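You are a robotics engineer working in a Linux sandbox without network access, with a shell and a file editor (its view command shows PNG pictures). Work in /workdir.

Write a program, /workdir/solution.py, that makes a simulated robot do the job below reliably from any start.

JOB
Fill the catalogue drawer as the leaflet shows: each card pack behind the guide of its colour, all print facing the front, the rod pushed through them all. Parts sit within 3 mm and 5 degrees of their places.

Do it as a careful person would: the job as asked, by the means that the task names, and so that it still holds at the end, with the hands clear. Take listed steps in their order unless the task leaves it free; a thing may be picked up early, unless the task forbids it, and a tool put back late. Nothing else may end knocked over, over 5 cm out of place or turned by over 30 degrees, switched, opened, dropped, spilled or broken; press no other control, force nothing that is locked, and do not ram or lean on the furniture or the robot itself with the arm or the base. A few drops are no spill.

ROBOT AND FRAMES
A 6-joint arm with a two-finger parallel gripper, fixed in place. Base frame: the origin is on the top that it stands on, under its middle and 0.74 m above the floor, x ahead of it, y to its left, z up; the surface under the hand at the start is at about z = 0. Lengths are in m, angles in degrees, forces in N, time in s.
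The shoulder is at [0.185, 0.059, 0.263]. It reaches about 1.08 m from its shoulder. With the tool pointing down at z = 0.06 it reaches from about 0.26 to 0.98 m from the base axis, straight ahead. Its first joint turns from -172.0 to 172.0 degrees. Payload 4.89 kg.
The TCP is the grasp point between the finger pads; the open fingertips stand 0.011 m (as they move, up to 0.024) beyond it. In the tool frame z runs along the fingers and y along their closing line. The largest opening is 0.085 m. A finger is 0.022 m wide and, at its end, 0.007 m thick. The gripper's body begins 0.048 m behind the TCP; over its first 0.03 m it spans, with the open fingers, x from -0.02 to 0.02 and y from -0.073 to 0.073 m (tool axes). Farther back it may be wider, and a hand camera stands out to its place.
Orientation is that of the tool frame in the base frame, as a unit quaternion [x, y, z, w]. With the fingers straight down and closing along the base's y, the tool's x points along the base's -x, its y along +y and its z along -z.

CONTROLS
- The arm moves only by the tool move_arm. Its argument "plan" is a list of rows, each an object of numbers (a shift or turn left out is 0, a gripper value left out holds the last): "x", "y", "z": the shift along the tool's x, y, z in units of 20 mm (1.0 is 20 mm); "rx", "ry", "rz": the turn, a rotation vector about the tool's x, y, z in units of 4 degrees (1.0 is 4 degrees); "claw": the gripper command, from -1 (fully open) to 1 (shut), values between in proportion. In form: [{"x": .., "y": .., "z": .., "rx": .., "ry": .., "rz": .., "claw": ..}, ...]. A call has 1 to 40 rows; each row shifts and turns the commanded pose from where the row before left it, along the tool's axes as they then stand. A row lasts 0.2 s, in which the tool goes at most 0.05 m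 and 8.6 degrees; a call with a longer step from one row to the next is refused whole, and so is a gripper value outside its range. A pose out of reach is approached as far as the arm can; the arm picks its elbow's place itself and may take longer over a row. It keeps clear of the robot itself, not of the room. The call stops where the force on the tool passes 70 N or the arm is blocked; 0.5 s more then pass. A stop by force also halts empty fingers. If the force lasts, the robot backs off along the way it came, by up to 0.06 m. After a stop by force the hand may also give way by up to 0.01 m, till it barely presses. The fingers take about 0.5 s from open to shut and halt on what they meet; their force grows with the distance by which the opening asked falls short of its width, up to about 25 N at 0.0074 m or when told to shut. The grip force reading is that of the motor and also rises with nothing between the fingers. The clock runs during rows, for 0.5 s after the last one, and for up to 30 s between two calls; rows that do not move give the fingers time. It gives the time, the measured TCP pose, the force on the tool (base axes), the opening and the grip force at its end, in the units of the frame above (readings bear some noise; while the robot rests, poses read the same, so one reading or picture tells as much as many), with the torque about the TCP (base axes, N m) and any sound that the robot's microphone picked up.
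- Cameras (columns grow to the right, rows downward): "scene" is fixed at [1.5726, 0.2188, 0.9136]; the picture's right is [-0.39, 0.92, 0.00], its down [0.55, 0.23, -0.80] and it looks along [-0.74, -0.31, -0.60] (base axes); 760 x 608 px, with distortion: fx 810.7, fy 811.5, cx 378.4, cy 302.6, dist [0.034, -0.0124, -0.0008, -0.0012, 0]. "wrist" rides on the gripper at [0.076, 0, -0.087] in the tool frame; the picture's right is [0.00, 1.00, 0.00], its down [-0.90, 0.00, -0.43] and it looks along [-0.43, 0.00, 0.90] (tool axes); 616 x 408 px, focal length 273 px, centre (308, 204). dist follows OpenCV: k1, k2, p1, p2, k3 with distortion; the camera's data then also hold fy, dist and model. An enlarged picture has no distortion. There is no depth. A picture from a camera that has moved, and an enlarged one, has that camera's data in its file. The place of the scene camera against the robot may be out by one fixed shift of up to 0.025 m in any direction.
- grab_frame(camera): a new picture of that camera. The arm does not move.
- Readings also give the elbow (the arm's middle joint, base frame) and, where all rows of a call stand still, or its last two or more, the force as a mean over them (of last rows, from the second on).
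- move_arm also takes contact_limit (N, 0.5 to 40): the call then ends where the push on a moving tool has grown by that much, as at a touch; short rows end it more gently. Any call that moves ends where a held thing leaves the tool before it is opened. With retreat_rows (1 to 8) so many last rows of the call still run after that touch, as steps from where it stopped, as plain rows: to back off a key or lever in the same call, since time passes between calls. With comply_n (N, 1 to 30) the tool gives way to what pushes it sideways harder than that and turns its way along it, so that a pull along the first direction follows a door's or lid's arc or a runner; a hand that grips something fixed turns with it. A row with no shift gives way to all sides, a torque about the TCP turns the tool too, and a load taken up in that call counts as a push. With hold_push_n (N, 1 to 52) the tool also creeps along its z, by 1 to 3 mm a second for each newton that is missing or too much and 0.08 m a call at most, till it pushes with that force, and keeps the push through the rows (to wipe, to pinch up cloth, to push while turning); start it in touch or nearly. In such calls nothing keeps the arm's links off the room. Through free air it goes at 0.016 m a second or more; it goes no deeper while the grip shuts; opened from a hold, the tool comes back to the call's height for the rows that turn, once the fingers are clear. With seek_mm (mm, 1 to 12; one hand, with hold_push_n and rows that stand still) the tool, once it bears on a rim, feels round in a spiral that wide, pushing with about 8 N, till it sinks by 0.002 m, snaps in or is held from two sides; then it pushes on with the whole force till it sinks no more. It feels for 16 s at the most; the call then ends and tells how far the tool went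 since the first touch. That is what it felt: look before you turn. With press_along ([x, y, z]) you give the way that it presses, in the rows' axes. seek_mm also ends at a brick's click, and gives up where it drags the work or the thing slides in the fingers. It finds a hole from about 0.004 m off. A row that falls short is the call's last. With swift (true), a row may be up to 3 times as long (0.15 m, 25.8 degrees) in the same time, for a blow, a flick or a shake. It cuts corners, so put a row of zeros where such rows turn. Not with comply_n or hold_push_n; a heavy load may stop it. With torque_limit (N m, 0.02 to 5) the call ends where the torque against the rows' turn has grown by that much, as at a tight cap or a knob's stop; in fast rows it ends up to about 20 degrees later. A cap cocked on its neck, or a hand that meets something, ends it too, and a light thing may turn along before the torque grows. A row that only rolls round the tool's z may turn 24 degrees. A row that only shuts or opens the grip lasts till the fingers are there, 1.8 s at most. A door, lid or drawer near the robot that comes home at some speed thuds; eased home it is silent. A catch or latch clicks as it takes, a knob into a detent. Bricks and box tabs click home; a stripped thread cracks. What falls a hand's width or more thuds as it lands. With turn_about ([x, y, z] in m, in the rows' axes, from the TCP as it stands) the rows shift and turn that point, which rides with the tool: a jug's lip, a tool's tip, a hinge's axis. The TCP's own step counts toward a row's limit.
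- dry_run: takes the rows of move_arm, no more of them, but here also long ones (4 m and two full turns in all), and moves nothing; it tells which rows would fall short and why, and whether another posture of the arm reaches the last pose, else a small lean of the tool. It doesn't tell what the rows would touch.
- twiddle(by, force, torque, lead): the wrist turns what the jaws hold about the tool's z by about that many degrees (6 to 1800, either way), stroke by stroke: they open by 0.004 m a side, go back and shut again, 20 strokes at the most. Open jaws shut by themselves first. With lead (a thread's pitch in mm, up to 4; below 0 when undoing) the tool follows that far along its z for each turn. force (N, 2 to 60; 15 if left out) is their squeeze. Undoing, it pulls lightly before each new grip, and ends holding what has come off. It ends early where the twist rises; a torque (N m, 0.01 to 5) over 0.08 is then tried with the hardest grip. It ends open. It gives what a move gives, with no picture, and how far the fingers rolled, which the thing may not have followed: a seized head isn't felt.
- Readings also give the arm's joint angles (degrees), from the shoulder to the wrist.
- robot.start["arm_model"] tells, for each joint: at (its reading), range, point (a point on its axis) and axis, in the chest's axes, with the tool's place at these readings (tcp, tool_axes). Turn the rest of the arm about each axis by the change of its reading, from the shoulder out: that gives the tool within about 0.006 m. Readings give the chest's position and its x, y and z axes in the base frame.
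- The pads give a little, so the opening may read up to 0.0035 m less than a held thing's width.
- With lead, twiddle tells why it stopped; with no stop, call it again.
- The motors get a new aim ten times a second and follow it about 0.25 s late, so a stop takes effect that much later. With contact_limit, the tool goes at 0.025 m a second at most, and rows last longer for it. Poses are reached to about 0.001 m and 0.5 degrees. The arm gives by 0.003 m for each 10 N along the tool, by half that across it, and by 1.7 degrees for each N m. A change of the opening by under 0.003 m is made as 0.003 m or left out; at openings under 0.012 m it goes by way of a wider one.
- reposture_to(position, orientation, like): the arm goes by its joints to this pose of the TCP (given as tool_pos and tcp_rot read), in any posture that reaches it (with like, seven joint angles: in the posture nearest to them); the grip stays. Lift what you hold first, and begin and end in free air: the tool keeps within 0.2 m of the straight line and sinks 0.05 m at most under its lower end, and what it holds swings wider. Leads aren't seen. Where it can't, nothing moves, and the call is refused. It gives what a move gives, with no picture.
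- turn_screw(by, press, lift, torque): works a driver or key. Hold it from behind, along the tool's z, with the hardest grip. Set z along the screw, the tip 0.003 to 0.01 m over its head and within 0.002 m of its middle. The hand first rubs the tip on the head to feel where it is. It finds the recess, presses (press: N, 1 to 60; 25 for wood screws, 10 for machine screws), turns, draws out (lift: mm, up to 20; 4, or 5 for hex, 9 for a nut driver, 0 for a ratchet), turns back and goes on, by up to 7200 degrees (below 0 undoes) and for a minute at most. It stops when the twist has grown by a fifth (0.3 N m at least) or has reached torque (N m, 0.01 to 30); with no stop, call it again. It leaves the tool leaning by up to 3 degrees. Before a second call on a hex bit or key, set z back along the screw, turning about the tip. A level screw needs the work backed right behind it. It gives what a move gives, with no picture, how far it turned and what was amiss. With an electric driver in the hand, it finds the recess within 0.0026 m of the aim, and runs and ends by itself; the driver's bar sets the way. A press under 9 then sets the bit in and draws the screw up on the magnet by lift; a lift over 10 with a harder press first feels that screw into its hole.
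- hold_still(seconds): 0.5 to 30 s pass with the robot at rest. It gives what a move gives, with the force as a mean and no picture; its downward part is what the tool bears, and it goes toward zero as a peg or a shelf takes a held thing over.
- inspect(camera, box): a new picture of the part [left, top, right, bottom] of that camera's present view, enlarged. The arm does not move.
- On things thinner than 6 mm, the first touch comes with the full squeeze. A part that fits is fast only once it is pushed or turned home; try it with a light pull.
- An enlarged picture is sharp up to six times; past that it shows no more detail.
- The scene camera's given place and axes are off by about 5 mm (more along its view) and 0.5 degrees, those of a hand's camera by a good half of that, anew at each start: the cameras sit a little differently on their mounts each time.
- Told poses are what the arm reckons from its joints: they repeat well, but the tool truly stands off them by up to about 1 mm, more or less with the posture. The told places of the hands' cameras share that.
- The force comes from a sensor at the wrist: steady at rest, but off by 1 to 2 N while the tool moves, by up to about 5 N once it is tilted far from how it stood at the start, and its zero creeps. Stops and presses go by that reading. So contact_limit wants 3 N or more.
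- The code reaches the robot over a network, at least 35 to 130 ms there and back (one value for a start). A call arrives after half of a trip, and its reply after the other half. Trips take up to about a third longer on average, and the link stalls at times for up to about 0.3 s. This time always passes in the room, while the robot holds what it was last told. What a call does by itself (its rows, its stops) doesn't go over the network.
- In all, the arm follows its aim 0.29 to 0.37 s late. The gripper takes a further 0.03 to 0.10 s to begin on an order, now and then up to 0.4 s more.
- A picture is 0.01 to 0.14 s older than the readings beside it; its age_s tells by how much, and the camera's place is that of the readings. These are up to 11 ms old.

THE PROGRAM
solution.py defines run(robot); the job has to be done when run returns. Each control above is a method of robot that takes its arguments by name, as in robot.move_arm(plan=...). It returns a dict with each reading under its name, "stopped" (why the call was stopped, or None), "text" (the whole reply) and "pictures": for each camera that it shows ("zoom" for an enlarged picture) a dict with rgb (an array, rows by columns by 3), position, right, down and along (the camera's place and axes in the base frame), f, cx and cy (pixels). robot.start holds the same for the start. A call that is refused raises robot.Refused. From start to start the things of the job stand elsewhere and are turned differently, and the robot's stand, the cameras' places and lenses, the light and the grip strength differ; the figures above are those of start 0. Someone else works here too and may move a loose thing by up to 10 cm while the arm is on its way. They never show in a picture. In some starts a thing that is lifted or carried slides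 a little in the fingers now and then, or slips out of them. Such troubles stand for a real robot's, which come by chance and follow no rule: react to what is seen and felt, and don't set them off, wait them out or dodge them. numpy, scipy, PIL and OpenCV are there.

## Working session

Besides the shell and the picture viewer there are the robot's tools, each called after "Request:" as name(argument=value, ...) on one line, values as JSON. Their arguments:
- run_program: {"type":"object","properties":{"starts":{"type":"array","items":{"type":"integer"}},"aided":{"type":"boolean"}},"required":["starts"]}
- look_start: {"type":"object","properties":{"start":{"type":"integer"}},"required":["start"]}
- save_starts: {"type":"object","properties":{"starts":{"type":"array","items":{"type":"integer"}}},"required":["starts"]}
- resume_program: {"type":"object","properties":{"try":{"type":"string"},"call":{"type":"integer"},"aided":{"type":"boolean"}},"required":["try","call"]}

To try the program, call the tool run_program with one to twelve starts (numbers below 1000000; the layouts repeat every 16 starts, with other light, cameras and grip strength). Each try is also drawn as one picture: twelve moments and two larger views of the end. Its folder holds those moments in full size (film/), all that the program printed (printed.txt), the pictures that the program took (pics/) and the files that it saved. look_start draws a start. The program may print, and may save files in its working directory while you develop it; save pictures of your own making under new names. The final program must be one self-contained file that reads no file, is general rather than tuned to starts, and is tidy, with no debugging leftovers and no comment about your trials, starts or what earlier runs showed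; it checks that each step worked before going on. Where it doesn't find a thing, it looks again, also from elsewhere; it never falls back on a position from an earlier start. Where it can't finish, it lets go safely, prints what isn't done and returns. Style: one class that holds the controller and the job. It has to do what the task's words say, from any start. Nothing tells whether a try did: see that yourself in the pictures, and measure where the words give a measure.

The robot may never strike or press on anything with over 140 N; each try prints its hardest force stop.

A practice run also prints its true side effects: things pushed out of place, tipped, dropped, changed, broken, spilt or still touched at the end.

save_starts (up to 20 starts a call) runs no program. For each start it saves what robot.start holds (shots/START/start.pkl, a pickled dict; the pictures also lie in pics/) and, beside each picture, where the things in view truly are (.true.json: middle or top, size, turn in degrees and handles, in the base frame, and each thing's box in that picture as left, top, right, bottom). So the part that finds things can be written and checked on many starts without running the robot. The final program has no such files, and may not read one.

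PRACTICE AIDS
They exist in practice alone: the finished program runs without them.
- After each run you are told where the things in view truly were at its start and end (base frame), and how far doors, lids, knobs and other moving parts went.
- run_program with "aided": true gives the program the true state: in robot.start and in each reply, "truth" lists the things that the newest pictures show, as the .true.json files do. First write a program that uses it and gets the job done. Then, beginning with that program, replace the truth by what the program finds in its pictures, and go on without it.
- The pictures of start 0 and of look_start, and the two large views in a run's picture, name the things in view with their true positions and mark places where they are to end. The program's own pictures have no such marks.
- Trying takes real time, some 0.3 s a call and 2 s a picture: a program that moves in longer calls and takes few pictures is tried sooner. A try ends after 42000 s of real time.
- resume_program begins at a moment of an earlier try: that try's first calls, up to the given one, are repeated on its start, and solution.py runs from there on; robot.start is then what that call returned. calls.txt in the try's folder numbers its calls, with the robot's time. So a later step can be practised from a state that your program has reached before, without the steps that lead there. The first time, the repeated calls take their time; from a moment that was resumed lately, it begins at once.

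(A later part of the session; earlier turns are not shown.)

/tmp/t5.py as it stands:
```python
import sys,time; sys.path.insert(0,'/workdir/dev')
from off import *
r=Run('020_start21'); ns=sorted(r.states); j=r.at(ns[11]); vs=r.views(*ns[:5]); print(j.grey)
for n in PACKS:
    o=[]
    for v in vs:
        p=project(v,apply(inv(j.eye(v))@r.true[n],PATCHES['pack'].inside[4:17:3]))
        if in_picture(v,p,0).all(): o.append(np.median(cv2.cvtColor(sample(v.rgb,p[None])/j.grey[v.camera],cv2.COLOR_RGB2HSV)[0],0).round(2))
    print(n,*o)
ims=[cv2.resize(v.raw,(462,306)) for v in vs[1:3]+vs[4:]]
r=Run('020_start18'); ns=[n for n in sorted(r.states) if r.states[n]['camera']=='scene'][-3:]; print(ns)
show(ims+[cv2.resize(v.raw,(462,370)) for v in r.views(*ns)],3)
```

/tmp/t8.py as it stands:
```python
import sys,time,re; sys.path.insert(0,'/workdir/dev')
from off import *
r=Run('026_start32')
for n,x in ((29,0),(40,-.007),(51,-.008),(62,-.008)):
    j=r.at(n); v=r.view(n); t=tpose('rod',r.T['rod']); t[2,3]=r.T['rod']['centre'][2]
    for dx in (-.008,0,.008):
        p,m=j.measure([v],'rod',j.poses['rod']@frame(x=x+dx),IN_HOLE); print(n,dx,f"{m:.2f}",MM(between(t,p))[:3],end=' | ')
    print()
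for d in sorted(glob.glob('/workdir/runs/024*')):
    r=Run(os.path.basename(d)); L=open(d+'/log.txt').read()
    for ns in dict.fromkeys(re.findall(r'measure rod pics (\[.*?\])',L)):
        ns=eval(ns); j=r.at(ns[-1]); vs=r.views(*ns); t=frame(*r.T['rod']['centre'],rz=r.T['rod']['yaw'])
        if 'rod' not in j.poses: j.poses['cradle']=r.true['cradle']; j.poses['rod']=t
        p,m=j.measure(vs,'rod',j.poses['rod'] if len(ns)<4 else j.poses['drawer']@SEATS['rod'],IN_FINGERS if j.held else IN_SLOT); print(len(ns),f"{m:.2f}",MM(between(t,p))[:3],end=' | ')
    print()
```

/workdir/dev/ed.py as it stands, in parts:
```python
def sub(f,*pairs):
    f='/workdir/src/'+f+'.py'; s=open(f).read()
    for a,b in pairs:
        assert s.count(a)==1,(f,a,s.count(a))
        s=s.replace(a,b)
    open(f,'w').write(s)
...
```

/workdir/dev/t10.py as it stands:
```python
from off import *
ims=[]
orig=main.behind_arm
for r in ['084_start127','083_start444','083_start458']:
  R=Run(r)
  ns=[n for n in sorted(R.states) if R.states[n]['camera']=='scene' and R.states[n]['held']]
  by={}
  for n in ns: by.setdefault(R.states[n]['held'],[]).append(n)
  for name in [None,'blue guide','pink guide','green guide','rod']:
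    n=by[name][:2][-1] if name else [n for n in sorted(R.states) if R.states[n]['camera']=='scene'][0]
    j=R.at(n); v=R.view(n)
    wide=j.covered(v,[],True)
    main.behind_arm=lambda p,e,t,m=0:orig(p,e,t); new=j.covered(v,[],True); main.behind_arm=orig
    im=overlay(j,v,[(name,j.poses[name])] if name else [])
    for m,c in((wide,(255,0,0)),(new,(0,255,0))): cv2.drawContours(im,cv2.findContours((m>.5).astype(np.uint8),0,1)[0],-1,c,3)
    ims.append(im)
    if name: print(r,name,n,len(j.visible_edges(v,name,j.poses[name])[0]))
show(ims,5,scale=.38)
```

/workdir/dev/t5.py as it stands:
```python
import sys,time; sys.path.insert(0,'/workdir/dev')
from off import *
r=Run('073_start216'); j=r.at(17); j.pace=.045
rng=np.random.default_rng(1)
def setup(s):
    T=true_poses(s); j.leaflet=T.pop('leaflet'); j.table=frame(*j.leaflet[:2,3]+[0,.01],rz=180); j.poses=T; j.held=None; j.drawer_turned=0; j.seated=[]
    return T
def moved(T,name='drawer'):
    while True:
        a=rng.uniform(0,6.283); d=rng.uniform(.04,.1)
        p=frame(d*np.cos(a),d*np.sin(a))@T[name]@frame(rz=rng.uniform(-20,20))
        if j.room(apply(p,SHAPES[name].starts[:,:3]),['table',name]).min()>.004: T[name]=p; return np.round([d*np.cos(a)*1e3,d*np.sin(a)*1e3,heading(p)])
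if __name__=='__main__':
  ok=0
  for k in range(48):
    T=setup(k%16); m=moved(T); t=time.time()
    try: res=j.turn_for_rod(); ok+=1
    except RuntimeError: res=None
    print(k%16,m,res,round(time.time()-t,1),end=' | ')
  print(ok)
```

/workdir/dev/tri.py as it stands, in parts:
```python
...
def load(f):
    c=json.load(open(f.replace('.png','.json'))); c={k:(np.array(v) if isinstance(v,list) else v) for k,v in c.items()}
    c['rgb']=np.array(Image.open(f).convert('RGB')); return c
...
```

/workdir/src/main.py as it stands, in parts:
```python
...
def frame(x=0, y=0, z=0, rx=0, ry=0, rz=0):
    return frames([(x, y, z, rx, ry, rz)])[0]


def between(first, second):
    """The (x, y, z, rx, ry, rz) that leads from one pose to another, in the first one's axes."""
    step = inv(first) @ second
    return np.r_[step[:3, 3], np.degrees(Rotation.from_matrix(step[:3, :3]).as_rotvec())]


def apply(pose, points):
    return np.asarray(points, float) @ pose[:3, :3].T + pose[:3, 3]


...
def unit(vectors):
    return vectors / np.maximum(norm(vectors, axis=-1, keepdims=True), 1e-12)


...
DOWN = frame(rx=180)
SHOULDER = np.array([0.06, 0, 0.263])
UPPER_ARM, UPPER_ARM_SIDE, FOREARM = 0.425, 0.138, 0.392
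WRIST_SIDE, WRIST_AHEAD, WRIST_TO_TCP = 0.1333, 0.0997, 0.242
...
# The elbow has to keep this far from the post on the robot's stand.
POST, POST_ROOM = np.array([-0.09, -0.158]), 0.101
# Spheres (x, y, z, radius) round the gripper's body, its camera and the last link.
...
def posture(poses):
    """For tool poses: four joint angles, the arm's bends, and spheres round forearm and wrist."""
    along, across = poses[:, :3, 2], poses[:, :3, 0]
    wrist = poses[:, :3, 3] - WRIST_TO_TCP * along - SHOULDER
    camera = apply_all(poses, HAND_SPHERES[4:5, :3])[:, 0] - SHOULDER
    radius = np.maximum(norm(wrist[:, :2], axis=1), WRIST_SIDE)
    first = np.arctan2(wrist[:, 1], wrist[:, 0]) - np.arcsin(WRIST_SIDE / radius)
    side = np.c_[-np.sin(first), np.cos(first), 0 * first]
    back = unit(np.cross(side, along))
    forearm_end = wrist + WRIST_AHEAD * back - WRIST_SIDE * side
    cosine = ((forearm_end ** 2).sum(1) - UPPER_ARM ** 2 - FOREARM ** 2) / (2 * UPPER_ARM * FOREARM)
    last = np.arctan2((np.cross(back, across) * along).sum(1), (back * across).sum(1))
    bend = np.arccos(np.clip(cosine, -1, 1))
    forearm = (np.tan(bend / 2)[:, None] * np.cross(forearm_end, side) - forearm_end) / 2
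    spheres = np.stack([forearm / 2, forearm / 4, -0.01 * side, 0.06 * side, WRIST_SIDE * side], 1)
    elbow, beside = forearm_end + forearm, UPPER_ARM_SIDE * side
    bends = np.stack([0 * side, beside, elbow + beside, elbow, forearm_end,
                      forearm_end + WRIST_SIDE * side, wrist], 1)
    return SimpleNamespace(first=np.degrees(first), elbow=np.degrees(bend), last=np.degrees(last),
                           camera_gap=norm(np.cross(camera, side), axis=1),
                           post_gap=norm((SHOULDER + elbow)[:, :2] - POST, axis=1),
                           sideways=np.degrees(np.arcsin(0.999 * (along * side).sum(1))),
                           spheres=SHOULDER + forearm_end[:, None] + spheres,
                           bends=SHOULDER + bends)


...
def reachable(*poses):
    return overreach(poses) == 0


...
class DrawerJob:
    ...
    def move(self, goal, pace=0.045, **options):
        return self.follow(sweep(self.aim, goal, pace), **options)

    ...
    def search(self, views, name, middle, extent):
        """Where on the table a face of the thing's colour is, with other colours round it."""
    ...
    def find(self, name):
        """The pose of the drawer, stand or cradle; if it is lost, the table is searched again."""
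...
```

```bash
cd /workdir/dev; cat x22.py t7.py; cat t8.py | head -50; grep -l "x22\|dry" ../runs/0[78]*/calls.txt | head
```

```text
def experiment(job):
    r = job.robot.hold_still(seconds=0.5)
    J = posture(job.tool[None])
    print(r['tool_pos'], r['tcp_rot'], r['joint angles'], r['elbow'], J.first, J.elbow, J.sideways, J.last, (J.spheres*1e3).round()[0, :2].tolist())
    print(job.robot.dry_run(plan=[{'z': -1.0}, {'z': -1.0}])['text'])
    print(job.robot.dry_run(plan=[{'z': 1.0}, {'z': 1.0}]))
from off import *
R=Run('075_start231'); j=R.at(119)
name='orange pack'
g=j.choose_grasp(name)
j.held=name; j.grasp=g; j.in_hand=inv(g); j.opening=.024
j.aim=j.tool=raised(j.poses[name]@g,.1265)
goal=j.over_seat(CARRY_HEIGHT)
print(j.aim, goal)
def rep(path):
    J=posture(path)
    for i,p in enumerate(path): print(i+1,p[:3,3]*1e3,p[:3,2],p[:3,0],'first %.0f elbow %.0f side %.0f last %.0f cam %.3f'%(J.first[i],J.elbow[i],J.sideways[i],J.last[i],J.camera_gap[i]), overreach([p]).round(1), j.clearance(p[None]).round(3))
rep(sweep(j.aim,goal))
print(); rep(j.route(goal))
from t5 import *
import multiprocessing as mp
def one(s):
    out=[]; t0=time.time()
    for name in ("pink pack","blue guide"):
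        T=setup(s); j.random=np.random.default_rng(s)
        j.middle=np.array([.5,-.3])+j.random.uniform(-.06,.06,2)
        along=apply(inv(j.table),[*j.middle,0])[0]
        for x,roll in itertools.product((0,-.06,-.15),(0,180)):
            j.held=None
            pose=frame(rx=90)@frame(rz=roll); box=apply(pose,corners(SHAPES[name].bounds))
            place=j.poses[name]=j.table@frame(*[along+x,TABLE_EDGE-OVERHANG,0]-box.min(0))@pose
            g=j.choose_grasp(name)
            if g is None: out.append('-'); continue
            j.opening=THICKNESS[name]+.009
            j.aim=j.tool=frame(*place[:2,3]+[.05,-.05],.145,rz=180+j.random.uniform(-100,100))@DOWN
            try: a=len(j.route(j.within_reach(drawn_back(place@g,.04))))
            except RuntimeError: a='X'
            j.held=name;j.in_hand=inv(g);j.opening=THICKNESS[name]; j.aim=j.tool=j.within_reach(raised(place@g,.1265))
            try: b=len(j.route(j.over_seat(CARRY_HEIGHT)))
            except RuntimeError: b='X'
            out.append(f'{a}/{b}')
        out.append('|')
    return s," ".join(out),round(time.time()-t0)
if __name__=='__main__':
    with mp.Pool(os.cpu_count()) as p:
        for r in p.imap(one,range(16)): print(*r,flush=True)
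../runs/076_start231/calls.txt
```

```bash
cd /workdir; cat runs/076_start231/printed.txt | cut -c1-900 | tail -12; cat dev/mk.sh; sed -n 1,40p dev/t5.py; tail -30 dev/debug.py
```

```text
[0.2966, 0.1448, 0.3001] [-0.195, 0.85, -0.438, 0.22] [46.4, -17.6, 0.0, 142.3, 113.9, 148.0, 26.5] [-0.0331, -0.088, 0.6682] [46.51] [142.14] [-57.91] [26.89] [[69.0, 10.0, 542.0], [132.0, 76.0, 494.0]]
would fall short: row 1, 2 (row 1: the arm would meet the robot's body; short by 0.02 m and 0.0 degrees; no clear posture reaches the last pose from here; it does with the tool turned by [-12.0, -8.0, -3.0] degrees about the base axes)
{'stopped': None, 'text': 'every row is in reach', 'every row is in reach': '', 'truth': [{'name': 'catalogue drawer', 'centre': [0.459, -0.352, 0.044], 'size': [0.236, 0.154, 0.088], 'yaw': 176.0, 'tilt': 0, 'foot_top_z': [0.0, 0.088]}, {'name': 'green card pack', 'centre': [0.704, -0.363, 0.038], 'size': [0.125, 0.024, 0.075], 'yaw': -164.0, 'tilt': 0, 'foot_top_z': [0.0, 0.075]}, {'name': 'green guide board', 'centre': [0.075, -0.402, 0.053], 'size': [0.134, 0.003, 0.096], 'yaw': 164.0, 'tilt': 0, 'foot_top_z': [0.005, 0.101]}, {'name': 'pink card pack', 'centre': [0.822, -0.169, 0.038], 'size': [0.125, 0.024, 0.075], 'yaw': -175.0, 'tilt': 0, 'foot_top_z': [0.0, 0.075]}, {'name': 'pink guide board', 'centre': [0.237, -0.416, 0.053], 'size': [0.134, 0.003, 0.096], 'yaw': 164.0, 'tilt': 0, 'foot_top_z': [0.005, 0.101]}, {'name': 'yellow card pack', 'centre': [0.676, -0.459, 0.038], 'si
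#!/bin/sh
# mk.sh [experiment file]: dev build of solution.py
cd /workdir; cat src/[a-z].py > src/main.py; cat src/main.py dev/debug.py $1 > solution.py; python3 -m py_compile solution.py
import sys,time; sys.path.insert(0,'/workdir/dev')
from off import *
r=Run('073_start216'); j=r.at(17); j.pace=.045
rng=np.random.default_rng(1)
def setup(s):
    T=true_poses(s); j.leaflet=T.pop('leaflet'); j.table=frame(*j.leaflet[:2,3]+[0,.01],rz=180); j.poses=T; j.held=None; j.drawer_turned=0; j.seated=[]
    return T
def moved(T,name='drawer'):
    while True:
        a=rng.uniform(0,6.283); d=rng.uniform(.04,.1)
        p=frame(d*np.cos(a),d*np.sin(a))@T[name]@frame(rz=rng.uniform(-20,20))
        if j.room(apply(p,SHAPES[name].starts[:,:3]),['table',name]).min()>.004: T[name]=p; return np.round([d*np.cos(a)*1e3,d*np.sin(a)*1e3,heading(p)])
if __name__=='__main__':
  ok=0
  for k in range(48):
    T=setup(k%16); m=moved(T); t=time.time()
    try: res=j.turn_for_rod(); ok+=1
    except RuntimeError: res=None
    print(k%16,m,res,round(time.time()-t,1),end=' | ')
  print(ok)
    def close_on(s, name, g):
        P('CLOSE', name, apply(g, (0, 0, FINGERTIP)) * 1e3, 'along', g[:3, 2], 'dir', np.sign(g[0, 0])); return super().close_on(name, g)
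    def choose_grasp(s, name):
        g = super().choose_grasp(name)
        if g is not None: P('GRASP', name, apply(g, (0, 0, FINGERTIP)) * 1e3, 'tilt', np.degrees(np.arcsin(g[0, 2])).round(), 'dir', np.sign(g[0, 0]))
        return g
def _trace(k):
    def f(s, *a, **kw):
        P(f"> {k} {[x for x in a if isinstance(x, (str, float, int, np.integer))]} (after call {s.robot.n})")
        try: r = getattr(DrawerJob, k)(s, *a, **kw)
        except Exception as e: P(f"! {k}: {e!r}"); raise
        if isinstance(r, (bool, np.bool_, float)): P(f"< {k} {r}")
        return r
    setattr(Dev, k, f)
for _k in "plan_ahead survey get_bearings locate locate_pack locate_guides locate_rod pick file_part lower_pack lower_guide release let_go in_place clear_way thread_rod nudge set_aside stand_up turn_drawer enter_grooves start_rod take_rod show_rod check_all enter_hole gauge_rod advance_rod locate_guide push_rod_home locate_drawer locate_fallen lay_at_edge drag_clear locate_table_edge fit_fallen take_part return_rod push_knob".split():
    if hasattr(DrawerJob, _k): _trace(_k)
def run(robot):
    job = Dev(robot)
    try: experiment(job)
    except Exception: P(_tb.format_exc()); print(_tb.format_exc()[-100:])
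    T = job.robot.T
    if 'drawer' in T:
        D = frame(*T['drawer']['centre'][:2], rz=T['drawer']['yaw']); offs = {}
        if 'drawer' in job.poses and abs(between(D, job.poses['drawer'])[5]) < 1: D = frame(*D[:2, 3], rz=heading(job.poses['drawer']))
        for n in SEATS:
            if n in T: offs[n] = MM(between(D @ SEATS[n] @ frame(*SHAPES[n].bounds.mean(0) * [0, 0, 1]), frame(*T[n]['centre'], rz=T[n]['yaw'])))[[0, 1, 2, 5]]
        for n in offs:
            if norm(offs[n][:3]) < 50 or n in job.seated: P('TRUE', n, offs[n])
        w = max(offs, key=lambda n: norm(offs[n][:3])); P('WORST', w, offs[w], 'yaw', max(abs(o[3]) for o in offs.values()))
def experiment(job): job.run()
```

```bash
cd /workdir/dev; cat > x23.py <<'E'
def experiment(job):
    import re, pickle
    job.move(frame(0.55, 0.0, 0.35, rz=180) @ DOWN)
    out = []
    for z in (0.25, 0.42):
        for a in range(-20, 131, 15):
            path = [frame(*SHOULDER[:2], rz=a) @ frame(r, WRIST_SIDE, z, rz=180) @ DOWN for r in np.linspace(0.42, 0.12, 38)]
            poses = [job.aim, *path]
            rows = [between(p, q) / [0.02, 0.02, 0.02, 4, 4, 4] for p, q in zip(poses, poses[1:])]
            plan = [dict(zip(("x", "y", "z", "rx", "ry", "rz"), map(float, row))) for row in rows]
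            t = job.robot.dry_run(plan=plan)['text']
            out.append((z, a, np.array(path), t))
    pickle.dump(out, open('post.pkl', 'wb'))
E
cd ..; sh dev/mk.sh dev/x23.py
```

```text
(no output)
```

Request:
run_program(starts=[231], aided=true)

```text
start 231: the program ran to its end; ended at 5 s after 23 calls; force stops 0; side effects: none; picture: runs/086_start231/film.png
truly, at the start (base frame, m): catalogue drawer middle [0.461, -0.358, 0.044], turned 179.0 degrees; green card pack middle [0.704, -0.363, 0.038], turned -164.0 degrees; green guide board middle [0.075, -0.402, 0.053], turned 164.0 degrees; pink card pack middle [0.823, -0.171, 0.038], turned -177.0 degrees; pink guide board middle [0.237, -0.416, 0.053], turned 164.0 degrees; yellow card pack middle [0.676, -0.459, 0.038], turned -172.0 degrees; yellow guide board middle [0.221, -0.474, 0.053], turned 164.0 degrees; blue card pack middle [0.855, -0.474, 0.038], turned 159.0 degrees; blue guide board middle [0.083, -0.373, 0.053], turned 164.0 degrees; white card pack middle [0.631, -0.18, 0.038], turned -156.0 degrees; white guide board middle [0.067, -0.431, 0.053], turned 164.0 degrees; orange card pack middle [0.851, -0.256, 0.038], turned -158.0 degrees; orange guide board middle [0.229, -0.445, 0.053], turned 164.0 degrees; brass drawer rod middle [0.288, -0.117, 0.022], turned -172.0 degrees; slotted stand middle [0.152, -0.423, 0.011], turned 164.0 degrees; leaflet middle [0.555, -0.606, 0.133], turned -178.0 degrees
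truly, at the end (base frame, m): catalogue drawer middle [0.461, -0.358, 0.044], turned 179.0 degrees; green card pack middle [0.704, -0.363, 0.038], turned -164.0 degrees; green guide board middle [0.075, -0.402, 0.053], turned 164.0 degrees; pink card pack middle [0.823, -0.171, 0.038], turned -177.0 degrees; pink guide board middle [0.237, -0.416, 0.053], turned 164.0 degrees; yellow card pack middle [0.676, -0.459, 0.038], turned -172.0 degrees; yellow guide board middle [0.221, -0.474, 0.053], turned 164.0 degrees; blue card pack middle [0.855, -0.474, 0.038], turned 159.0 degrees; blue guide board middle [0.083, -0.373, 0.053], turned 164.0 degrees; white card pack middle [0.631, -0.18, 0.038], turned -156.0 degrees; white guide board middle [0.067, -0.431, 0.053], turned 164.0 degrees; orange card pack middle [0.851, -0.256, 0.038], turned -158.0 degrees; orange guide board middle [0.229, -0.445, 0.053], turned 164.0 degrees; brass drawer rod middle [0.288, -0.117, 0.022], turned -172.0 degrees
```

```bash
cd /workdir/dev; cat > t11.py <<'E'
from off import *
import re
def exact(p):
    b=posture(p[None]).bends[0]-SHOULDER; side=unit(b[1]); end=b[4]; d=norm(end)
    a=(d*d+UPPER_ARM**2-FOREARM**2)/(2*d)
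    return SHOULDER+(a*end+np.sqrt(UPPER_ARM**2-a*a)*np.cross(end,side))/d
for z,a,path,t in pickle.load(open('/workdir/runs/086_start231/post.pkl','rb')):
    m=re.search(r'row (\d+)',t); k=int(m.group(1))-1 if m else 37
    p=path[k]; J=posture(p[None]); e=exact(p)
    mine=next((i for i,q in enumerate(path) if not reachable(q)),99)
    print(z,a,k,mine,'bend %.0f'%J.elbow[0],'approx %.0f'%(J.post_gap[0]*1e3),'exact',(e*1e3).round(),'%.0f'%(1e3*norm(e[:2]-[-.09,-.168])),t[t.find('(row')+8:][:40])
E
python3 t11.py
```

```text
0.25 -20 36 31 bend 148 approx 354 exact [-282.  124.  483.] 350  the arm would meet the robot's body; sh
0.25 -5 36 31 bend 148 approx 297 exact [-302.   32.  483.] 291  the arm would meet the robot's body; sh
0.25 10 36 31 bend 148 approx 241 exact [-298.  -63.  483.] 233  the arm would meet the robot's body; sh
0.25 25 36 11 bend 148 approx 193 exact [-269. -154.  483.] 180  the arm would meet the robot's body; sh
0.25 40 14 8 bend 136 approx 45 exact [-52. -94. 662.] 83  the arm would meet the robot's body; sh
0.25 55 12 8 bend 134 approx 65 exact [ -13. -104.  669.] 100  the arm would meet the robot's body; sh
0.25 70 0 11 bend 123 approx 174 exact [ 53. -18. 688.] 207 the arm would meet the robot's body; sho
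0.25 85 0 31 bend 123 approx 182 exact [ 58. -19. 688.] 210 the arm would meet the robot's body; sho
0.25 100 0 31 bend 123 approx 193 exact [ 63. -19. 688.] 214 the arm would meet the robot's body; sho
0.25 115 0 31 bend 123 approx 205 exact [ 68. -18. 688.] 218 the arm would meet the robot's body; sho
0.25 130 0 31 bend 123 approx 218 exact [ 72. -15. 688.] 223 the arm would meet the robot's body; sho
0.42 -20 37 99 bend 122 approx 328 exact [-262.  117.  514.] 333 ow is in reach
0.42 -5 37 99 bend 122 approx 271 exact [-281.   30.  514.] 275 ow is in reach
0.42 10 37 99 bend 122 approx 215 exact [-278.  -60.  514.] 217 ow is in reach
0.42 25 37 7 bend 122 approx 165 exact [-251. -145.  514.] 162 ow is in reach
0.42 40 9 4 bend 110 approx 60 exact [-51. -93. 663.] 85  the arm would meet the robot's body; sh
0.42 55 6 4 bend 108 approx 85 exact [ -9. -99. 671.] 107 the arm would meet the robot's body; sho
0.42 70 0 8 bend 103 approx 141 exact [ 36. -67. 682.] 161 the arm would meet the robot's body; sho
0.42 85 0 99 bend 103 approx 158 exact [ 54. -71. 682.] 173 the arm would meet the robot's body; sho
0.42 100 0 99 bend 103 approx 180 exact [ 72. -70. 682.] 190 the arm would meet the robot's body; sho
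0.42 115 0 99 bend 103 approx 203 exact [ 90. -65. 682.] 208 the arm would meet the robot's body; sho
0.42 130 0 99 bend 103 approx 226 exact [106. -55. 682.] 226 the arm can't take that pose from this p
```

```bash
cd /workdir/dev; python3 t8.py > /tmp/t8_old.txt 2>&1; cat > e87.py <<'E'
from ed import *
sub('a',('''    forearm = (np.tan(bend / 2)[:, None] * np.cross(forearm_end, side) - forearm_end) / 2
''','''    lift = np.arctan2(FOREARM * np.sin(bend), UPPER_ARM + FOREARM * np.cos(bend))[:, None]
    elbow = UPPER_ARM * unit(np.cos(lift) * forearm_end + np.sin(lift) * np.cross(forearm_end, side))
    forearm, beside = elbow - forearm_end, UPPER_ARM_SIDE * side
'''),
('''    elbow, beside = forearm_end + forearm, UPPER_ARM_SIDE * side
''',''),
('np.array([-0.09, -0.158]), 0.101','np.array([-0.09, -0.168]), 0.12'))
E
python3 e87.py; python3 t8.py > /tmp/t8_new.txt 2>&1; paste -d'\n' /tmp/t8_old.txt /tmp/t8_new.txt | cut -c1-120;  python3 t11.py | cut -c1-70 | sed -n '4,7p;15,18p'; python3 t10.py >/dev/null; awk 'length>100' ../src/main.py
```

```text
0 31/33 54/18 27/34 32/18 25/36 37/17 | 31/33 53/18 28/33 32/18 25/33 37/18 | 1
0 31/33 54/18 27/34 32/18 25/36 37/17 | 31/33 53/18 28/33 32/18 25/33 37/18 | 1
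1 28/35 31/18 25/35 45/18 29/36 45/18 | 29/34 31/18 25/35 44/18 29/35 45/18 | 1
1 28/35 31/18 25/35 45/18 29/36 45/18 | 29/34 31/18 25/35 44/18 29/35 45/18 | 1
2 27/35 52/19 24/36 36/18 28/36 54/18 | 27/35 51/19 25/35 36/19 28/35 54/18 | 1
2 27/35 52/19 24/36 36/18 28/36 54/18 | 27/35 51/19 25/35 36/19 28/35 54/18 | 1
3 27/34 40/17 30/35 44/17 25/37 52/16 | 27/34 39/17 31/34 44/17 25/34 52/16 | 1
3 27/34 40/17 30/35 44/17 25/37 52/16 | 27/34 39/17 31/34 44/17 25/34 52/16 | 1
4 32/35 53/18 25/36 46/18 29/37 51/18 | 32/34 52/18 25/34 46/18 - 35/18 | 1
4 32/35 53/18 25/36 46/18 29/37 51/18 | 32/34 52/18 25/34 46/18 - 35/18 | 1
5 25/36 48/18 31/35 45/18 25/36 53/17 | 25/34 48/18 30/34 45/18 25/35 53/18 | 1
5 25/36 48/18 31/35 45/18 25/36 53/17 | 25/34 48/18 30/34 45/18 25/35 53/18 | 1
6 24/35 45/21 33/35 40/21 25/36 47/21 | 25/35 45/21 33/35 40/21 26/35 47/21 | 1
6 24/35 45/21 33/35 40/21 25/36 47/21 | 25/35 45/21 33/35 40/21 26/35 47/21 | 1
7 27/37 50/18 25/36 33/17 32/36 34/17 | 28/34 49/18 25/34 34/18 32/36 34/17 | 1
7 27/37 50/18 25/36 33/17 32/36 34/17 | 28/34 49/18 25/34 34/18 32/36 34/17 | 1
8 25/35 36/16 30/37 46/16 25/36 45/16 | 25/35 35/16 30/36 46/16 25/36 46/16 | 1
8 25/35 36/16 30/37 46/16 25/36 45/16 | 25/35 35/16 30/36 46/16 25/36 46/16 | 1
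9 25/36 35/16 27/37 32/16 31/38 31/17 | 25/35 36/16 27/35 32/16 31/37 31/16 | 1
9 25/36 35/16 27/37 32/16 31/38 31/17 | 25/35 36/16 27/35 32/16 31/37 31/16 | 1
10 29/37 52/20 25/37 51/20 26/37 33/19 | 29/35 52/20 25/35 51/20 26/37 33/20 | 1
10 29/37 52/20 25/37 51/20 26/37 33/19 | 29/35 52/20 25/35 51/20 26/37 33/20 | 1
11 24/36 54/18 29/37 32/18 31/37 52/17 | 24/35 53/18 29/36 31/18 31/37 52/17 | 1
11 24/36 54/18 29/37 32/18 31/37 52/17 | 24/35 53/18 29/36 31/18 31/37 52/17 | 1
12 27/36 50/17 25/37 50/17 25/37 52/17 | 28/35 50/18 25/35 50/17 26/35 52/17 | 1
12 27/36 50/17 25/37 50/17 25/37 52/17 | 28/35 50/18 25/35 50/17 26/35 52/17 | 1
13 28/36 49/18 30/36 31/18 25/37 54/18 | 29/35 48/18 30/36 32/18 25/36 55/18 | 1
13 28/36 49/18 30/36 31/18 25/37 54/18 | 29/35 48/18 30/36 32/18 25/36 55/18 | 1
14 26/35 33/18 25/36 41/18 28/37 36/18 | 26/35 34/18 25/34 41/18 29/35 36/18 | 1
14 26/35 33/18 25/36 41/18 28/37 36/18 | 26/35 34/18 25/34 41/18 29/35 36/18 | 1
15 25/35 54/18 25/36 52/17 27/36 46/17 | 25/33 53/18 25/33 52/18 27/34 46/17 | 1
15 25/35 54/18 25/36 52/17 27/36 46/17 | 25/33 53/18 25/33 52/18 27/34 46/17 | 1
0.25 25 36 12 bend 148 approx 180 exact [-269. -154.  483.] 180  the a
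0.25 40 14 10 bend 136 approx 83 exact [-52. -94. 662.] 83  the arm wo
0.25 55 12 10 bend 134 approx 100 exact [ -13. -104.  669.] 100  the a
0.25 70 0 12 bend 123 approx 207 exact [ 53. -18. 688.] 207 the arm wo
0.42 25 37 7 bend 122 approx 162 exact [-251. -145.  514.] 162 ow is i
0.42 40 9 5 bend 110 approx 85 exact [-51. -93. 663.] 85  the arm woul
0.42 55 6 5 bend 108 approx 107 exact [ -9. -99. 671.] 107 the arm wou
0.42 70 0 7 bend 103 approx 161 exact [ 36. -67. 682.] 161 the arm wou
    elbow = UPPER_ARM * unit(np.cos(lift) * forearm_end + np.sin(lift) * np.cross(forearm_end, side))
```

View /tmp/o.png

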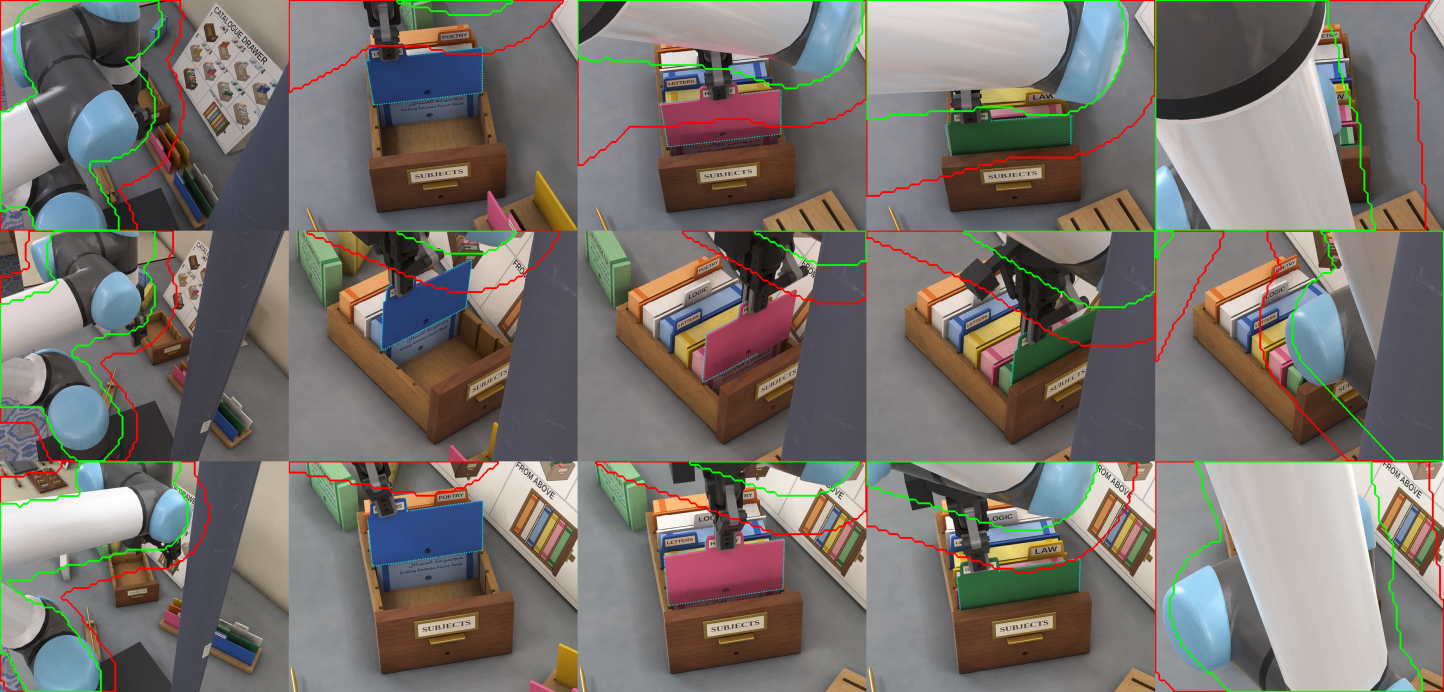

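```bash
cd /workdir/dev; cat > e88.py <<'E'
from ed import *
sub('a',('''    elbow = UPPER_ARM * unit(np.cos(lift) * forearm_end + np.sin(lift) * np.cross(forearm_end, side))
''','''    elbow = UPPER_ARM * Rotation.from_rotvec(-lift * side).apply(unit(forearm_end))
'''),('np.array([-0.09, -0.168]), 0.12','np.array([-0.09, -0.168]), 0.125'))
E
python3 e88.py; python3 t8.py > /tmp/t8_new.txt 2>&1; diff /tmp/t8_old.txt /tmp/t8_new.txt;  python3 t11.py | cut -c1-70 | sed -n '5,6p;16,17p'; cd ..; sh dev/mk.sh; awk 'length>100' src/main.py
```

```text
0.25 40 14 10 bend 136 approx 83 exact [-52. -94. 662.] 83  the arm wo
0.25 55 12 10 bend 134 approx 100 exact [ -13. -104.  669.] 100  the a
0.42 40 9 4 bend 110 approx 85 exact [-51. -93. 663.] 85  the arm woul
0.42 55 6 4 bend 108 approx 107 exact [ -9. -99. 671.] 107 the arm wou
```

Request:
run_program(starts=[127,444,458,300], aided=true)

```text
start 127: the program ran to its end; ended at 759 s after 423 calls; force stops 0; side effects: none; picture: runs/087_start127/film.png
truly, at the start (base frame, m): catalogue drawer middle [0.511, -0.285, 0.044], turned -180.0 degrees; green card pack middle [0.72, -0.295, 0.038], turned -178.0 degrees; green guide board middle [0.121, -0.311, 0.053], turned -175.0 degrees; pink card pack middle [0.898, -0.218, 0.038], turned 170.0 degrees; pink guide board middle [0.278, -0.269, 0.053], turned -175.0 degrees; yellow card pack middle [0.797, -0.376, 0.038], turned -33.0 degrees; yellow guide board middle [0.283, -0.328, 0.053], turned -175.0 degrees; blue card pack middle [0.842, -0.508, 0.038], turned -50.0 degrees; blue guide board middle [0.119, -0.281, 0.053], turned -175.0 degrees; white card pack middle [0.742, -0.113, 0.038], turned 142.0 degrees; white guide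 board middle [0.124, -0.341, 0.053], turned -175.0 degrees; orange card pack middle [0.882, -0.293, 0.038], turned 174.0 degrees; orange guide board middle [0.281, -0.298, 0.053], turned -175.0 degrees; brass drawer rod middle [0.314, -0.083, 0.022], turned -176.0 degrees; leaflet middle [0.422, -0.568, 0.133], turned 180.0 degrees; rod cradle middle [0.294, -0.084, 0.013], turned -176.0 degrees
truly, at the end (base frame, m): catalogue drawer middle [0.507, -0.25, 0.044], turned 166.0 degrees; green card pack middle [0.438, -0.232, 0.044], turned -104.0 degrees; green guide board middle [0.421, -0.229, 0.054], turned -103.0 degrees; pink card pack middle [0.469, -0.241, 0.044], turned -104.0 degrees; pink guide board middle [0.453, -0.238, 0.054], turned -104.0 degrees; yellow card pack middle [0.501, -0.249, 0.044], turned -104.0 degrees; yellow guide board middle [0.485, -0.246, 0.054], turned -104.0 degrees; blue card pack middle [0.533, -0.256, 0.044], turned -104.0 degrees; blue guide board middle [0.517, -0.253, 0.054], turned -104.0 degrees; white card pack middle [0.564, -0.265, 0.044], turned -104.0 degrees; white guide board middle [0.549, -0.26, 0.054], turned -104.0 degrees; orange card pack middle [0.597, -0.273, 0.044], turned -104.0 degrees; orange guide board middle [0.581, -0.269, 0.054], turned -103.0 degrees; brass drawer rod middle [0.497, -0.249, 0.017], turned 166.0 degrees; rod cradle middle [0.294, -0.085, 0.013], turned -176.0 degrees; leaflet middle [0.422, -0.568, 0.133], turned 180.0 degrees
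The drawer is filled.

start 444: the program ran to its end; ended at 757 s after 411 calls; force stops 0; side effects: none; picture: runs/087_start444/film.png
truly, at the start (base frame, m): catalogue drawer middle [0.464, -0.369, 0.044], turned -178.0 degrees; green card pack middle [0.669, -0.331, 0.038], turned 179.0 degrees; green guide board middle [0.054, -0.414, 0.053], turned -168.0 degrees; pink card pack middle [0.873, -0.219, 0.038], turned -163.0 degrees; pink guide board middle [0.204, -0.352, 0.053], turned -168.0 degrees; yellow card pack middle [0.715, -0.415, 0.038], turned 137.0 degrees; yellow guide board middle [0.217, -0.411, 0.053], turned -168.0 degrees; blue card pack middle [0.886, -0.443, 0.038], turned -154.0 degrees; blue guide board middle [0.048, -0.385, 0.053], turned -168.0 degrees; white card pack middle [0.617, -0.167, 0.038], turned 16.0 degrees; white guide board middle [0.06, -0.443, 0.053], turned -168.0 degrees; orange card pack middle [0.819, -0.299, 0.038], turned -16.0 degrees; orange guide board middle [0.21, -0.382, 0.053], turned -168.0 degrees; brass drawer rod middle [0.272, -0.094, 0.022], turned 147.0 degrees
truly, at the end (base frame, m): catalogue drawer middle [0.461, -0.402, 0.044], turned -166.0 degrees; green card pack middle [0.391, -0.419, 0.044], turned -76.0 degrees; green guide board middle [0.376, -0.425, 0.054], turned -76.0 degrees; pink card pack middle [0.423, -0.412, 0.044], turned -76.0 degrees; pink guide board middle [0.408, -0.417, 0.054], turned -76.0 degrees; yellow card pack middle [0.455, -0.404, 0.044], turned -76.0 degrees; yellow guide board middle [0.44, -0.409, 0.054], turned -76.0 degrees; blue card pack middle [0.487, -0.396, 0.044], turned -75.0 degrees; blue guide board middle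 [0.471, -0.4, 0.054], turned -76.0 degrees; white card pack middle [0.52, -0.387, 0.044], turned -75.0 degrees; white guide board middle [0.504, -0.391, 0.054], turned -76.0 degrees; orange card pack middle [0.551, -0.379, 0.044], turned -76.0 degrees; orange guide board middle [0.536, -0.383, 0.054], turned -76.0 degrees; brass drawer rod middle [0.452, -0.405, 0.017], turned -165.0 degrees; leaflet middle [0.523, -0.603, 0.133], turned -180.0 degrees; slotted stand middle [0.132, -0.398, 0.011], turned -168.0 degrees
The drawer is filled.

start 458: the program ran to its end; ended at 998 s after 540 calls; force stops 0; side effects: none; picture: runs/087_start458/film.png
truly, at the start (base frame, m): catalogue drawer middle [0.447, -0.366, 0.044], turned 159.0 degrees; green card pack middle [0.674, -0.348, 0.038], turned 177.0 degrees; green guide board middle [0.024, -0.471, 0.053], turned -156.0 degrees; pink card pack middle [0.834, -0.147, 0.038], turned -178.0 degrees; pink guide board middle [0.158, -0.378, 0.053], turned -156.0 degrees; yellow card pack middle [0.681, -0.433, 0.038], turned -40.0 degrees; yellow guide board middle [0.182, -0.433, 0.053], turned -156.0 degrees; blue card pack middle [0.82, -0.531, 0.038], turned -164.0 degrees; blue guide board middle [0.012, -0.443, 0.053], turned -156.0 degrees; white card pack middle [0.649, -0.185, 0.038], turned 159.0 degrees; white guide board middle [0.036, -0.498, 0.053], turned -156.0 degrees; orange card pack middle [0.819, -0.442, 0.038], turned -156.0 degrees; orange guide board middle [0.17, -0.405, 0.053], turned -156.0 degrees; brass drawer rod middle [0.3, -0.128, 0.022], turned 162.0 degrees
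truly, at the end (base frame, m): catalogue drawer middle [0.447, -0.366, 0.044], turned 159.0 degrees; green card pack middle [0.38, -0.34, 0.044], turned -111.0 degrees; green guide board middle [0.365, -0.334, 0.054], turned -111.0 degrees; pink card pack middle [0.411, -0.351, 0.044], turned -111.0 degrees; pink guide board middle [0.396, -0.346, 0.054], turned -111.0 degrees; yellow card pack middle [0.441, -0.364, 0.044], turned -111.0 degrees; yellow guide board middle [0.426, -0.358, 0.054], turned -111.0 degrees; blue card pack middle [0.471, -0.376, 0.044], turned -111.0 degrees; blue guide board middle [0.458, -0.369, 0.054], turned -111.0 degrees; white card pack middle [0.504, -0.387, 0.044], turned -111.0 degrees; white guide board middle [0.488, -0.382, 0.054], turned -111.0 degrees; orange card pack middle [0.534, -0.399, 0.044], turned -111.0 degrees; orange guide board middle [0.518, -0.393, 0.054], turned -111.0 degrees; brass drawer rod middle [0.438, -0.362, 0.017], turned 159.0 degrees; leaflet middle [0.525, -0.597, 0.133], turned 180.0 degrees; rod cradle middle [0.28, -0.122, 0.013], turned 162.0 degrees
Trying again: the orange guide slipped out of the fingers.
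Trying again: the pink pack slipped out of the fingers.
Trying again: the pink pack slipped out of the fingers.
Trying again: the rod slipped out of the fingers.
The drawer is filled.

start 300: the program ran to its end; ended at 777 s after 426 calls; force stops 0; side effects: none; picture: runs/087_start300/film.png
truly, at the start (base frame, m): catalogue drawer middle [0.464, -0.369, 0.044], turned -178.0 degrees; green card pack middle [0.669, -0.331, 0.038], turned 179.0 degrees; green guide board middle [0.054, -0.414, 0.053], turned -168.0 degrees; pink card pack middle [0.873, -0.219, 0.038], turned -163.0 degrees; pink guide board middle [0.204, -0.352, 0.053], turned -168.0 degrees; yellow card pack middle [0.715, -0.415, 0.038], turned 137.0 degrees; yellow guide board middle [0.217, -0.411, 0.053], turned -168.0 degrees; blue card pack middle [0.886, -0.443, 0.038], turned -154.0 degrees; blue guide board middle [0.048, -0.385, 0.053], turned -168.0 degrees; white card pack middle [0.617, -0.167, 0.038], turned 16.0 degrees; white guide board middle [0.06, -0.443, 0.053], turned -168.0 degrees; orange card pack middle [0.819, -0.299, 0.038], turned -16.0 degrees; orange guide board middle [0.21, -0.382, 0.053], turned -168.0 degrees; brass drawer rod middle [0.272, -0.094, 0.022], turned 147.0 degrees; rod cradle middle [0.255, -0.082, 0.013], turned 147.0 degrees
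truly, at the end (base frame, m): catalogue drawer middle [0.46, -0.403, 0.044], turned -165.0 degrees; green card pack middle [0.391, -0.42, 0.044], turned -75.0 degrees; green guide board middle [0.375, -0.425, 0.054], turned -75.0 degrees; pink card pack middle [0.423, -0.412, 0.044], turned -75.0 degrees; pink guide board middle [0.406, -0.416, 0.054], turned -75.0 degrees; yellow card pack middle [0.454, -0.404, 0.044], turned -75.0 degrees; yellow guide board middle [0.439, -0.409, 0.054], turned -75.0 degrees; blue card pack middle [0.486, -0.396, 0.044], turned -75.0 degrees; blue guide board middle [0.471, -0.399, 0.054], turned -75.0 degrees; white card pack middle [0.519, -0.387, 0.044], turned -75.0 degrees; white guide board middle [0.503, -0.391, 0.054], turned -76.0 degrees; orange card pack middle [0.55, -0.378, 0.044], turned -75.0 degrees; orange guide board middle [0.535, -0.384, 0.054], turned -75.0 degrees; brass drawer rod middle [0.451, -0.406, 0.017], turned -165.0 degrees; leaflet middle [0.523, -0.603, 0.133], turned -180.0 degrees; slotted stand middle [0.132, -0.398, 0.011], turned -168.0 degrees
The drawer is filled.
```

```bash
cd /workdir; cp -r src src_v87; grep WORST runs/087_*/log.txt | cut -c1-120; for r in runs/087_* runs/084_start4*; do echo -n "$(basename $r) $(grep -c '< enter_grooves False' $r/log.txt) | "; done; echo; awk "/> thread_rod/{f=1} f" runs/084_start411/log.txt | grep -v "^measure0" | cut -c1-160 | sed -n 12,75p
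```

```text
runs/087_start127/log.txt:WORST white pack [ 1.08 -1.07  0.   -0.31] yaw 0.69
runs/087_start300/log.txt:WORST green pack [-1.37  0.95  0.    0.05] yaw 0.95
runs/087_start444/log.txt:WORST yellow guide [ 1.58  0.42 -0.5  -0.35] yaw 0.65
runs/087_start458/log.txt:WORST blue guide [-1.12  0.85 -0.5  -0.1 ] yaw 0.1
087_start127 0 | 087_start300 1 | 087_start444 0 | 087_start458 0 | 084_start400 2 | 084_start401 1 | 084_start402 0 | 084_start403 0 | 084_start404 0 | 084_start405 1 | 084_start406 0 | 084_start407 1 | 084_start408 0 | 084_start409 0 | 084_start411 0 | 
> locate_drawer [] (after call 364)
  #365 t=640 move 6  p=[ 421.8 -311.1  218. ] w=6.8 F=[-1.0, 0.0, -0.6] M=[-0.02, -0.14, -0.01]   
  #367 t=646 move 24  p=[ 447.3 -395.2  218.1] w=6.8 F=[-0.7, 0.1, -0.8] M=[-0.03, -0.09, 0.0]   
measure drawer pics [366, 368] match 0.88 moved [ 0.13  0.19  0.39  0.03  0.02 -0.07] ERR [ 0.9 -0.1  0.4] yaw -0.3 tilt 0 cpu 0.2
measure drawer pics [366, 368] match 0.88 moved [16.62  0.17  0.39  0.02  0.03 -0.06] ERR [ 0.9 -0.   0.4] yaw -0.3 tilt 0 cpu 0.2
measure drawer pics [366, 368] match 0.88 moved [33.04  0.19  0.53  0.03  0.04 -0.08] ERR [ 1.  -0.1  0.5] yaw -0.3 tilt 0 cpu 0.2
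measure drawer pics [366, 368] match 0.88 moved [-16.36   0.15   0.36   0.     0.02  -0.06] ERR [ 0.9 -0.   0.4] yaw -0.3 tilt 0 cpu 0.2
> pick ['rod'] (after call 368)
  #369 t=650 move 1  p=[ 447.3 -395.1  218.1] w=13.9 F=[-0.7, 0.1, -0.5] M=[-0.03, -0.08, 0.0]   
  #370 t=659 move 35  p=[ 251.6 -223.7   80.7] w=13.9 F=[0.3, -0.5, 0.3] M=[0.07, 0.03, 0.01]   
measure rod pics [371] match 0.71 moved [-0.1   0.23 -0.    0.   -0.11 -0.26] ERR [ 0.2  0.3 -0.1] yaw -0.2 tilt 15 cpu 0.1
CLOSE rod [18.  0. -6.] along [ 0.  0. -1.] dir -1.0
  #372 t=661 move 8 {'contact_limit': 4} p=[ 251.6 -224.5   39.9] w=13.9 F=[-0.6, -0.3, 0.0] M=[0.03, -0.1, 0.02]   
  #373 t=662 move 1  p=[ 251.7 -224.5   39.9] w=4.4 F=[-1.3, 0.2, 5.2] M=[0.16, -0.14, 0.0]   
  #374 t=664 move 3  p=[ 251.6 -224.5   55.9] w=4.4 F=[-0.8, -0.4, -1.6] M=[0.04, -0.12, -0.01]   
  #375 t=665 move 2  p=[ 251.6 -224.5   55.8] w=4.4 F=[-0.7, -0.4, -1.4] M=[0.02, -0.12, -0.01]   
> show_rod [] (after call 375)
  #376 t=671 move 13  p=[ 420.9 -340.5  157.7] w=4.4 F=[-0.2, -0.2, -1.3] M=[0.01, -0.03, 0.0]   
measure drawer pics [377, 379] match 0.84 moved [ 0.29  0.11  0.02 -0.01 -0.03 -0.1 ] ERR [ 0.6 -0.   0. ] yaw -0.4 tilt 0 cpu 0.2
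measure rod pics [377, 378] match 0.88 moved [ 0.6  -0.03  1.28  0.    0.63  0.04] ERR [0.  0.  1.2] yaw 0.2 tilt 15 cpu 0.1
HOLD rod tool in part [-17.21   0.02 -16.71  -0.01  -0.62   0.07] vs seat [ -9.29  -1.01 123.84   0.22   0.63 -42.46]
  #380 t=674 move 9  p=[ 165.2 -343.7  145.3] w=4.4 F=[-0.3, 0.5, -1.0] M=[-0.09, -0.07, 0.0]   
  #381 t=680 move 25 {'contact_limit': 4} p=[ 166.6 -338.5   35.6] w=4.4 F=[-0.8, -0.6, -1.3] M=[0.07, -0.16, 0.0]   
measure drawer pics [382] match 0.82 moved [-0.05  0.19 -0.01 -0.   -0.    0.1 ] ERR [ 0.7 -0.2 -0. ] yaw -0.3 tilt 0 cpu 0.2
> enter_hole [] (after call 382)
  #383 t=683 move 17 {'contact_limit': 6} p=[ 180.5 -339.4   35.1] w=4.4 F=[-1.0, 0.3, -1.0] M=[-0.07, -0.15, 0.0] stopped in row 10: the force on the tool chan
    feel False vs seat [226.37  -0.29   1.11   0.01   0.05   0.03]
  #384 t=684 move 4  p=[ 174.8 -339.3   35. ] w=4.4 F=[0.2, -0.5, -1.2] M=[0.06, 0.0, 0.0]   
  #385 t=687 move 15 {'contact_limit': 6} p=[ 180.6 -339.7   34.6] w=4.4 F=[-0.4, -0.2, -1.0] M=[-0.01, -0.03, 0.01] stopped in row 8: the force on the tool cha
    feel False vs seat [226.59  -0.08   0.26  -0.31  -1.1    0.02]
  #386 t=688 move 3  p=[ 175.2 -339.2   35.3] w=4.4 F=[0.2, -0.1, -1.2] M=[0.0, 0.01, 0.01]   
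  #387 t=690 move 16 {'contact_limit': 6} p=[ 180.6 -339.7   34.7] w=4.4 F=[-1.2, 0.1, -1.3] M=[-0.01, -0.07, 0.02] stopped in row 9: the force on the tool chan
    feel False vs seat [226.02  -0.07   0.95  -0.25   0.85   0.03]
  #388 t=692 move 4  p=[ 174.4 -339.5   35.1] w=4.4 F=[0.0, 0.3, -1.3] M=[-0.05, -0.02, -0.01]   
  #389 t=694 move 17 {'contact_limit': 6} p=[ 181.2 -339.5   35.2] w=4.4 F=[-1.4, 0.0, -1.4] M=[-0.03, -0.15, 0.0] stopped in row 10: the force on the tool chan
    feel False vs seat [226.24  -0.24   0.63  -0.17  -1.9   -0.09]
  #390 t=696 move 4  p=[ 174.9 -339.4   34.9] w=4.4 F=[0.3, -0.1, -0.9] M=[0.02, 0.02, 0.0]   
  #391 t=699 move 18 {'contact_limit': 6} p=[ 180.3 -339.4   35.7] w=4.4 F=[-0.8, -0.7, -0.7] M=[0.06, -0.01, 0.0] stopped in row 11: the force on the tool chan
    feel False vs seat [226.04  -0.19   2.27   0.18   1.89  -0.08]
  #392 t=700 move 4  p=[ 174.3 -339.4   35.4] w=4.4 F=[-0.2, 0.3, -1.0] M=[-0.04, 0.0, -0.01]   
  #393 t=703 move 19 {'contact_limit': 6} p=[ 181.6 -339.4   35.3] w=4.4 F=[-1.2, -0.1, -0.9] M=[0.01, -0.14, -0.01] stopped in row 12: the force on the tool ch
    feel False vs seat [226.3   -0.32   0.3   -0.01  -3.39  -0.09]
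  #394 t=705 move 4  p=[ 175.9 -339.2   35.5] w=4.4 F=[-0.2, 0.1, -1.3] M=[-0.03, -0.06, -0.02]   
  #395 t=707 move 15 {'contact_limit': 6} p=[ 181.9 -339.5   34.8] w=4.4 F=[-1.0, 0.4, -1.6] M=[-0.04, -0.03, 0.0] stopped in row 8: the force on the tool chang
    feel False vs seat [226.25  -0.23  -0.42   0.01  -4.19  -0.09]
  #396 t=709 move 4  p=[ 176.1 -339.5   35.4] w=4.4 F=[0.5, -0.2, -1.6] M=[0.01, 0.06, -0.01]   
  #397 t=711 move 15 {'contact_limit': 6} p=[ 182.2 -339.7   34.2] w=4.4 F=[-0.8, 0.5, -1.7] M=[-0.08, 0.0, 0.0] stopped in row 8: the force on the tool changed
    feel False vs seat [226.15  -0.04  -1.21   0.03  -4.88  -0.09]
  #398 t=712 move 4  p=[ 176.5 -339.6   34.8] w=4.4 F=[-0.1, -0.1, -1.3] M=[0.0, -0.04, -0.01]   
  #399 t=715 move 15 {'contact_limit': 6} p=[ 182.8 -339.8   34.7] w=4.4 F=[-0.6, 0.6, -1.3] M=[-0.11, -0.03, 0.01] stopped in row 8: the force on the tool chan
    feel False vs seat [225.95  -0.    -1.05  -0.05  -6.14  -0.09]
  #400 t=716 move 4  p=[ 176.4 -339.1   35. ] w=4.4 F=[0.5, -0.2, -1.8] M=[0.02, 0.05, -0.01]   
  #401 t=718 move 15 {'contact_limit': 6} p=[ 183.  -339.9   35. ] w=4.4 F=[-0.7, 0.8, -1.1] M=[-0.1, -0.02, 0.02] stopped in row 8: the force on the tool chang
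    feel False vs seat [225.97   0.1   -0.94   0.08  -6.83   0.02]
  #402 t=720 move 4  p=[ 176.8 -339.    35. ] w=4.4 F=[0.3, 0.1, -1.2] M=[-0.03, 0.01, -0.02]   
! enter_hole: RuntimeError("the rod doesn't go into its hole")
  #403 t=726 move 25  p=[ 164.1 -343.1  145.6] w=4.4 F=[-0.6, 0.1, -2.0] M=[-0.04, -0.1, 0.0]   
! start_rod: RuntimeError("the rod doesn't go into its hole")
! thread_rod: RuntimeError("the rod doesn't go into its hole")
  #404 t=728 move 6  p=[ 165.  -343.1  229.8] w=4.4 F=[-0.7, -0.1, -1.6] M=[-0.02, -0.12, -0.03]   
> thread_rod [] (after call 404)
> start_rod [] (after call 404)
> show_rod [] (after call 404)
  #405 t=730 move 9  p=[ 421.  -341.9  156.4] w=4.4 F=[-0.2, 0.6, -1.2] M=[-0.13, -0.04, 0.0]   
```

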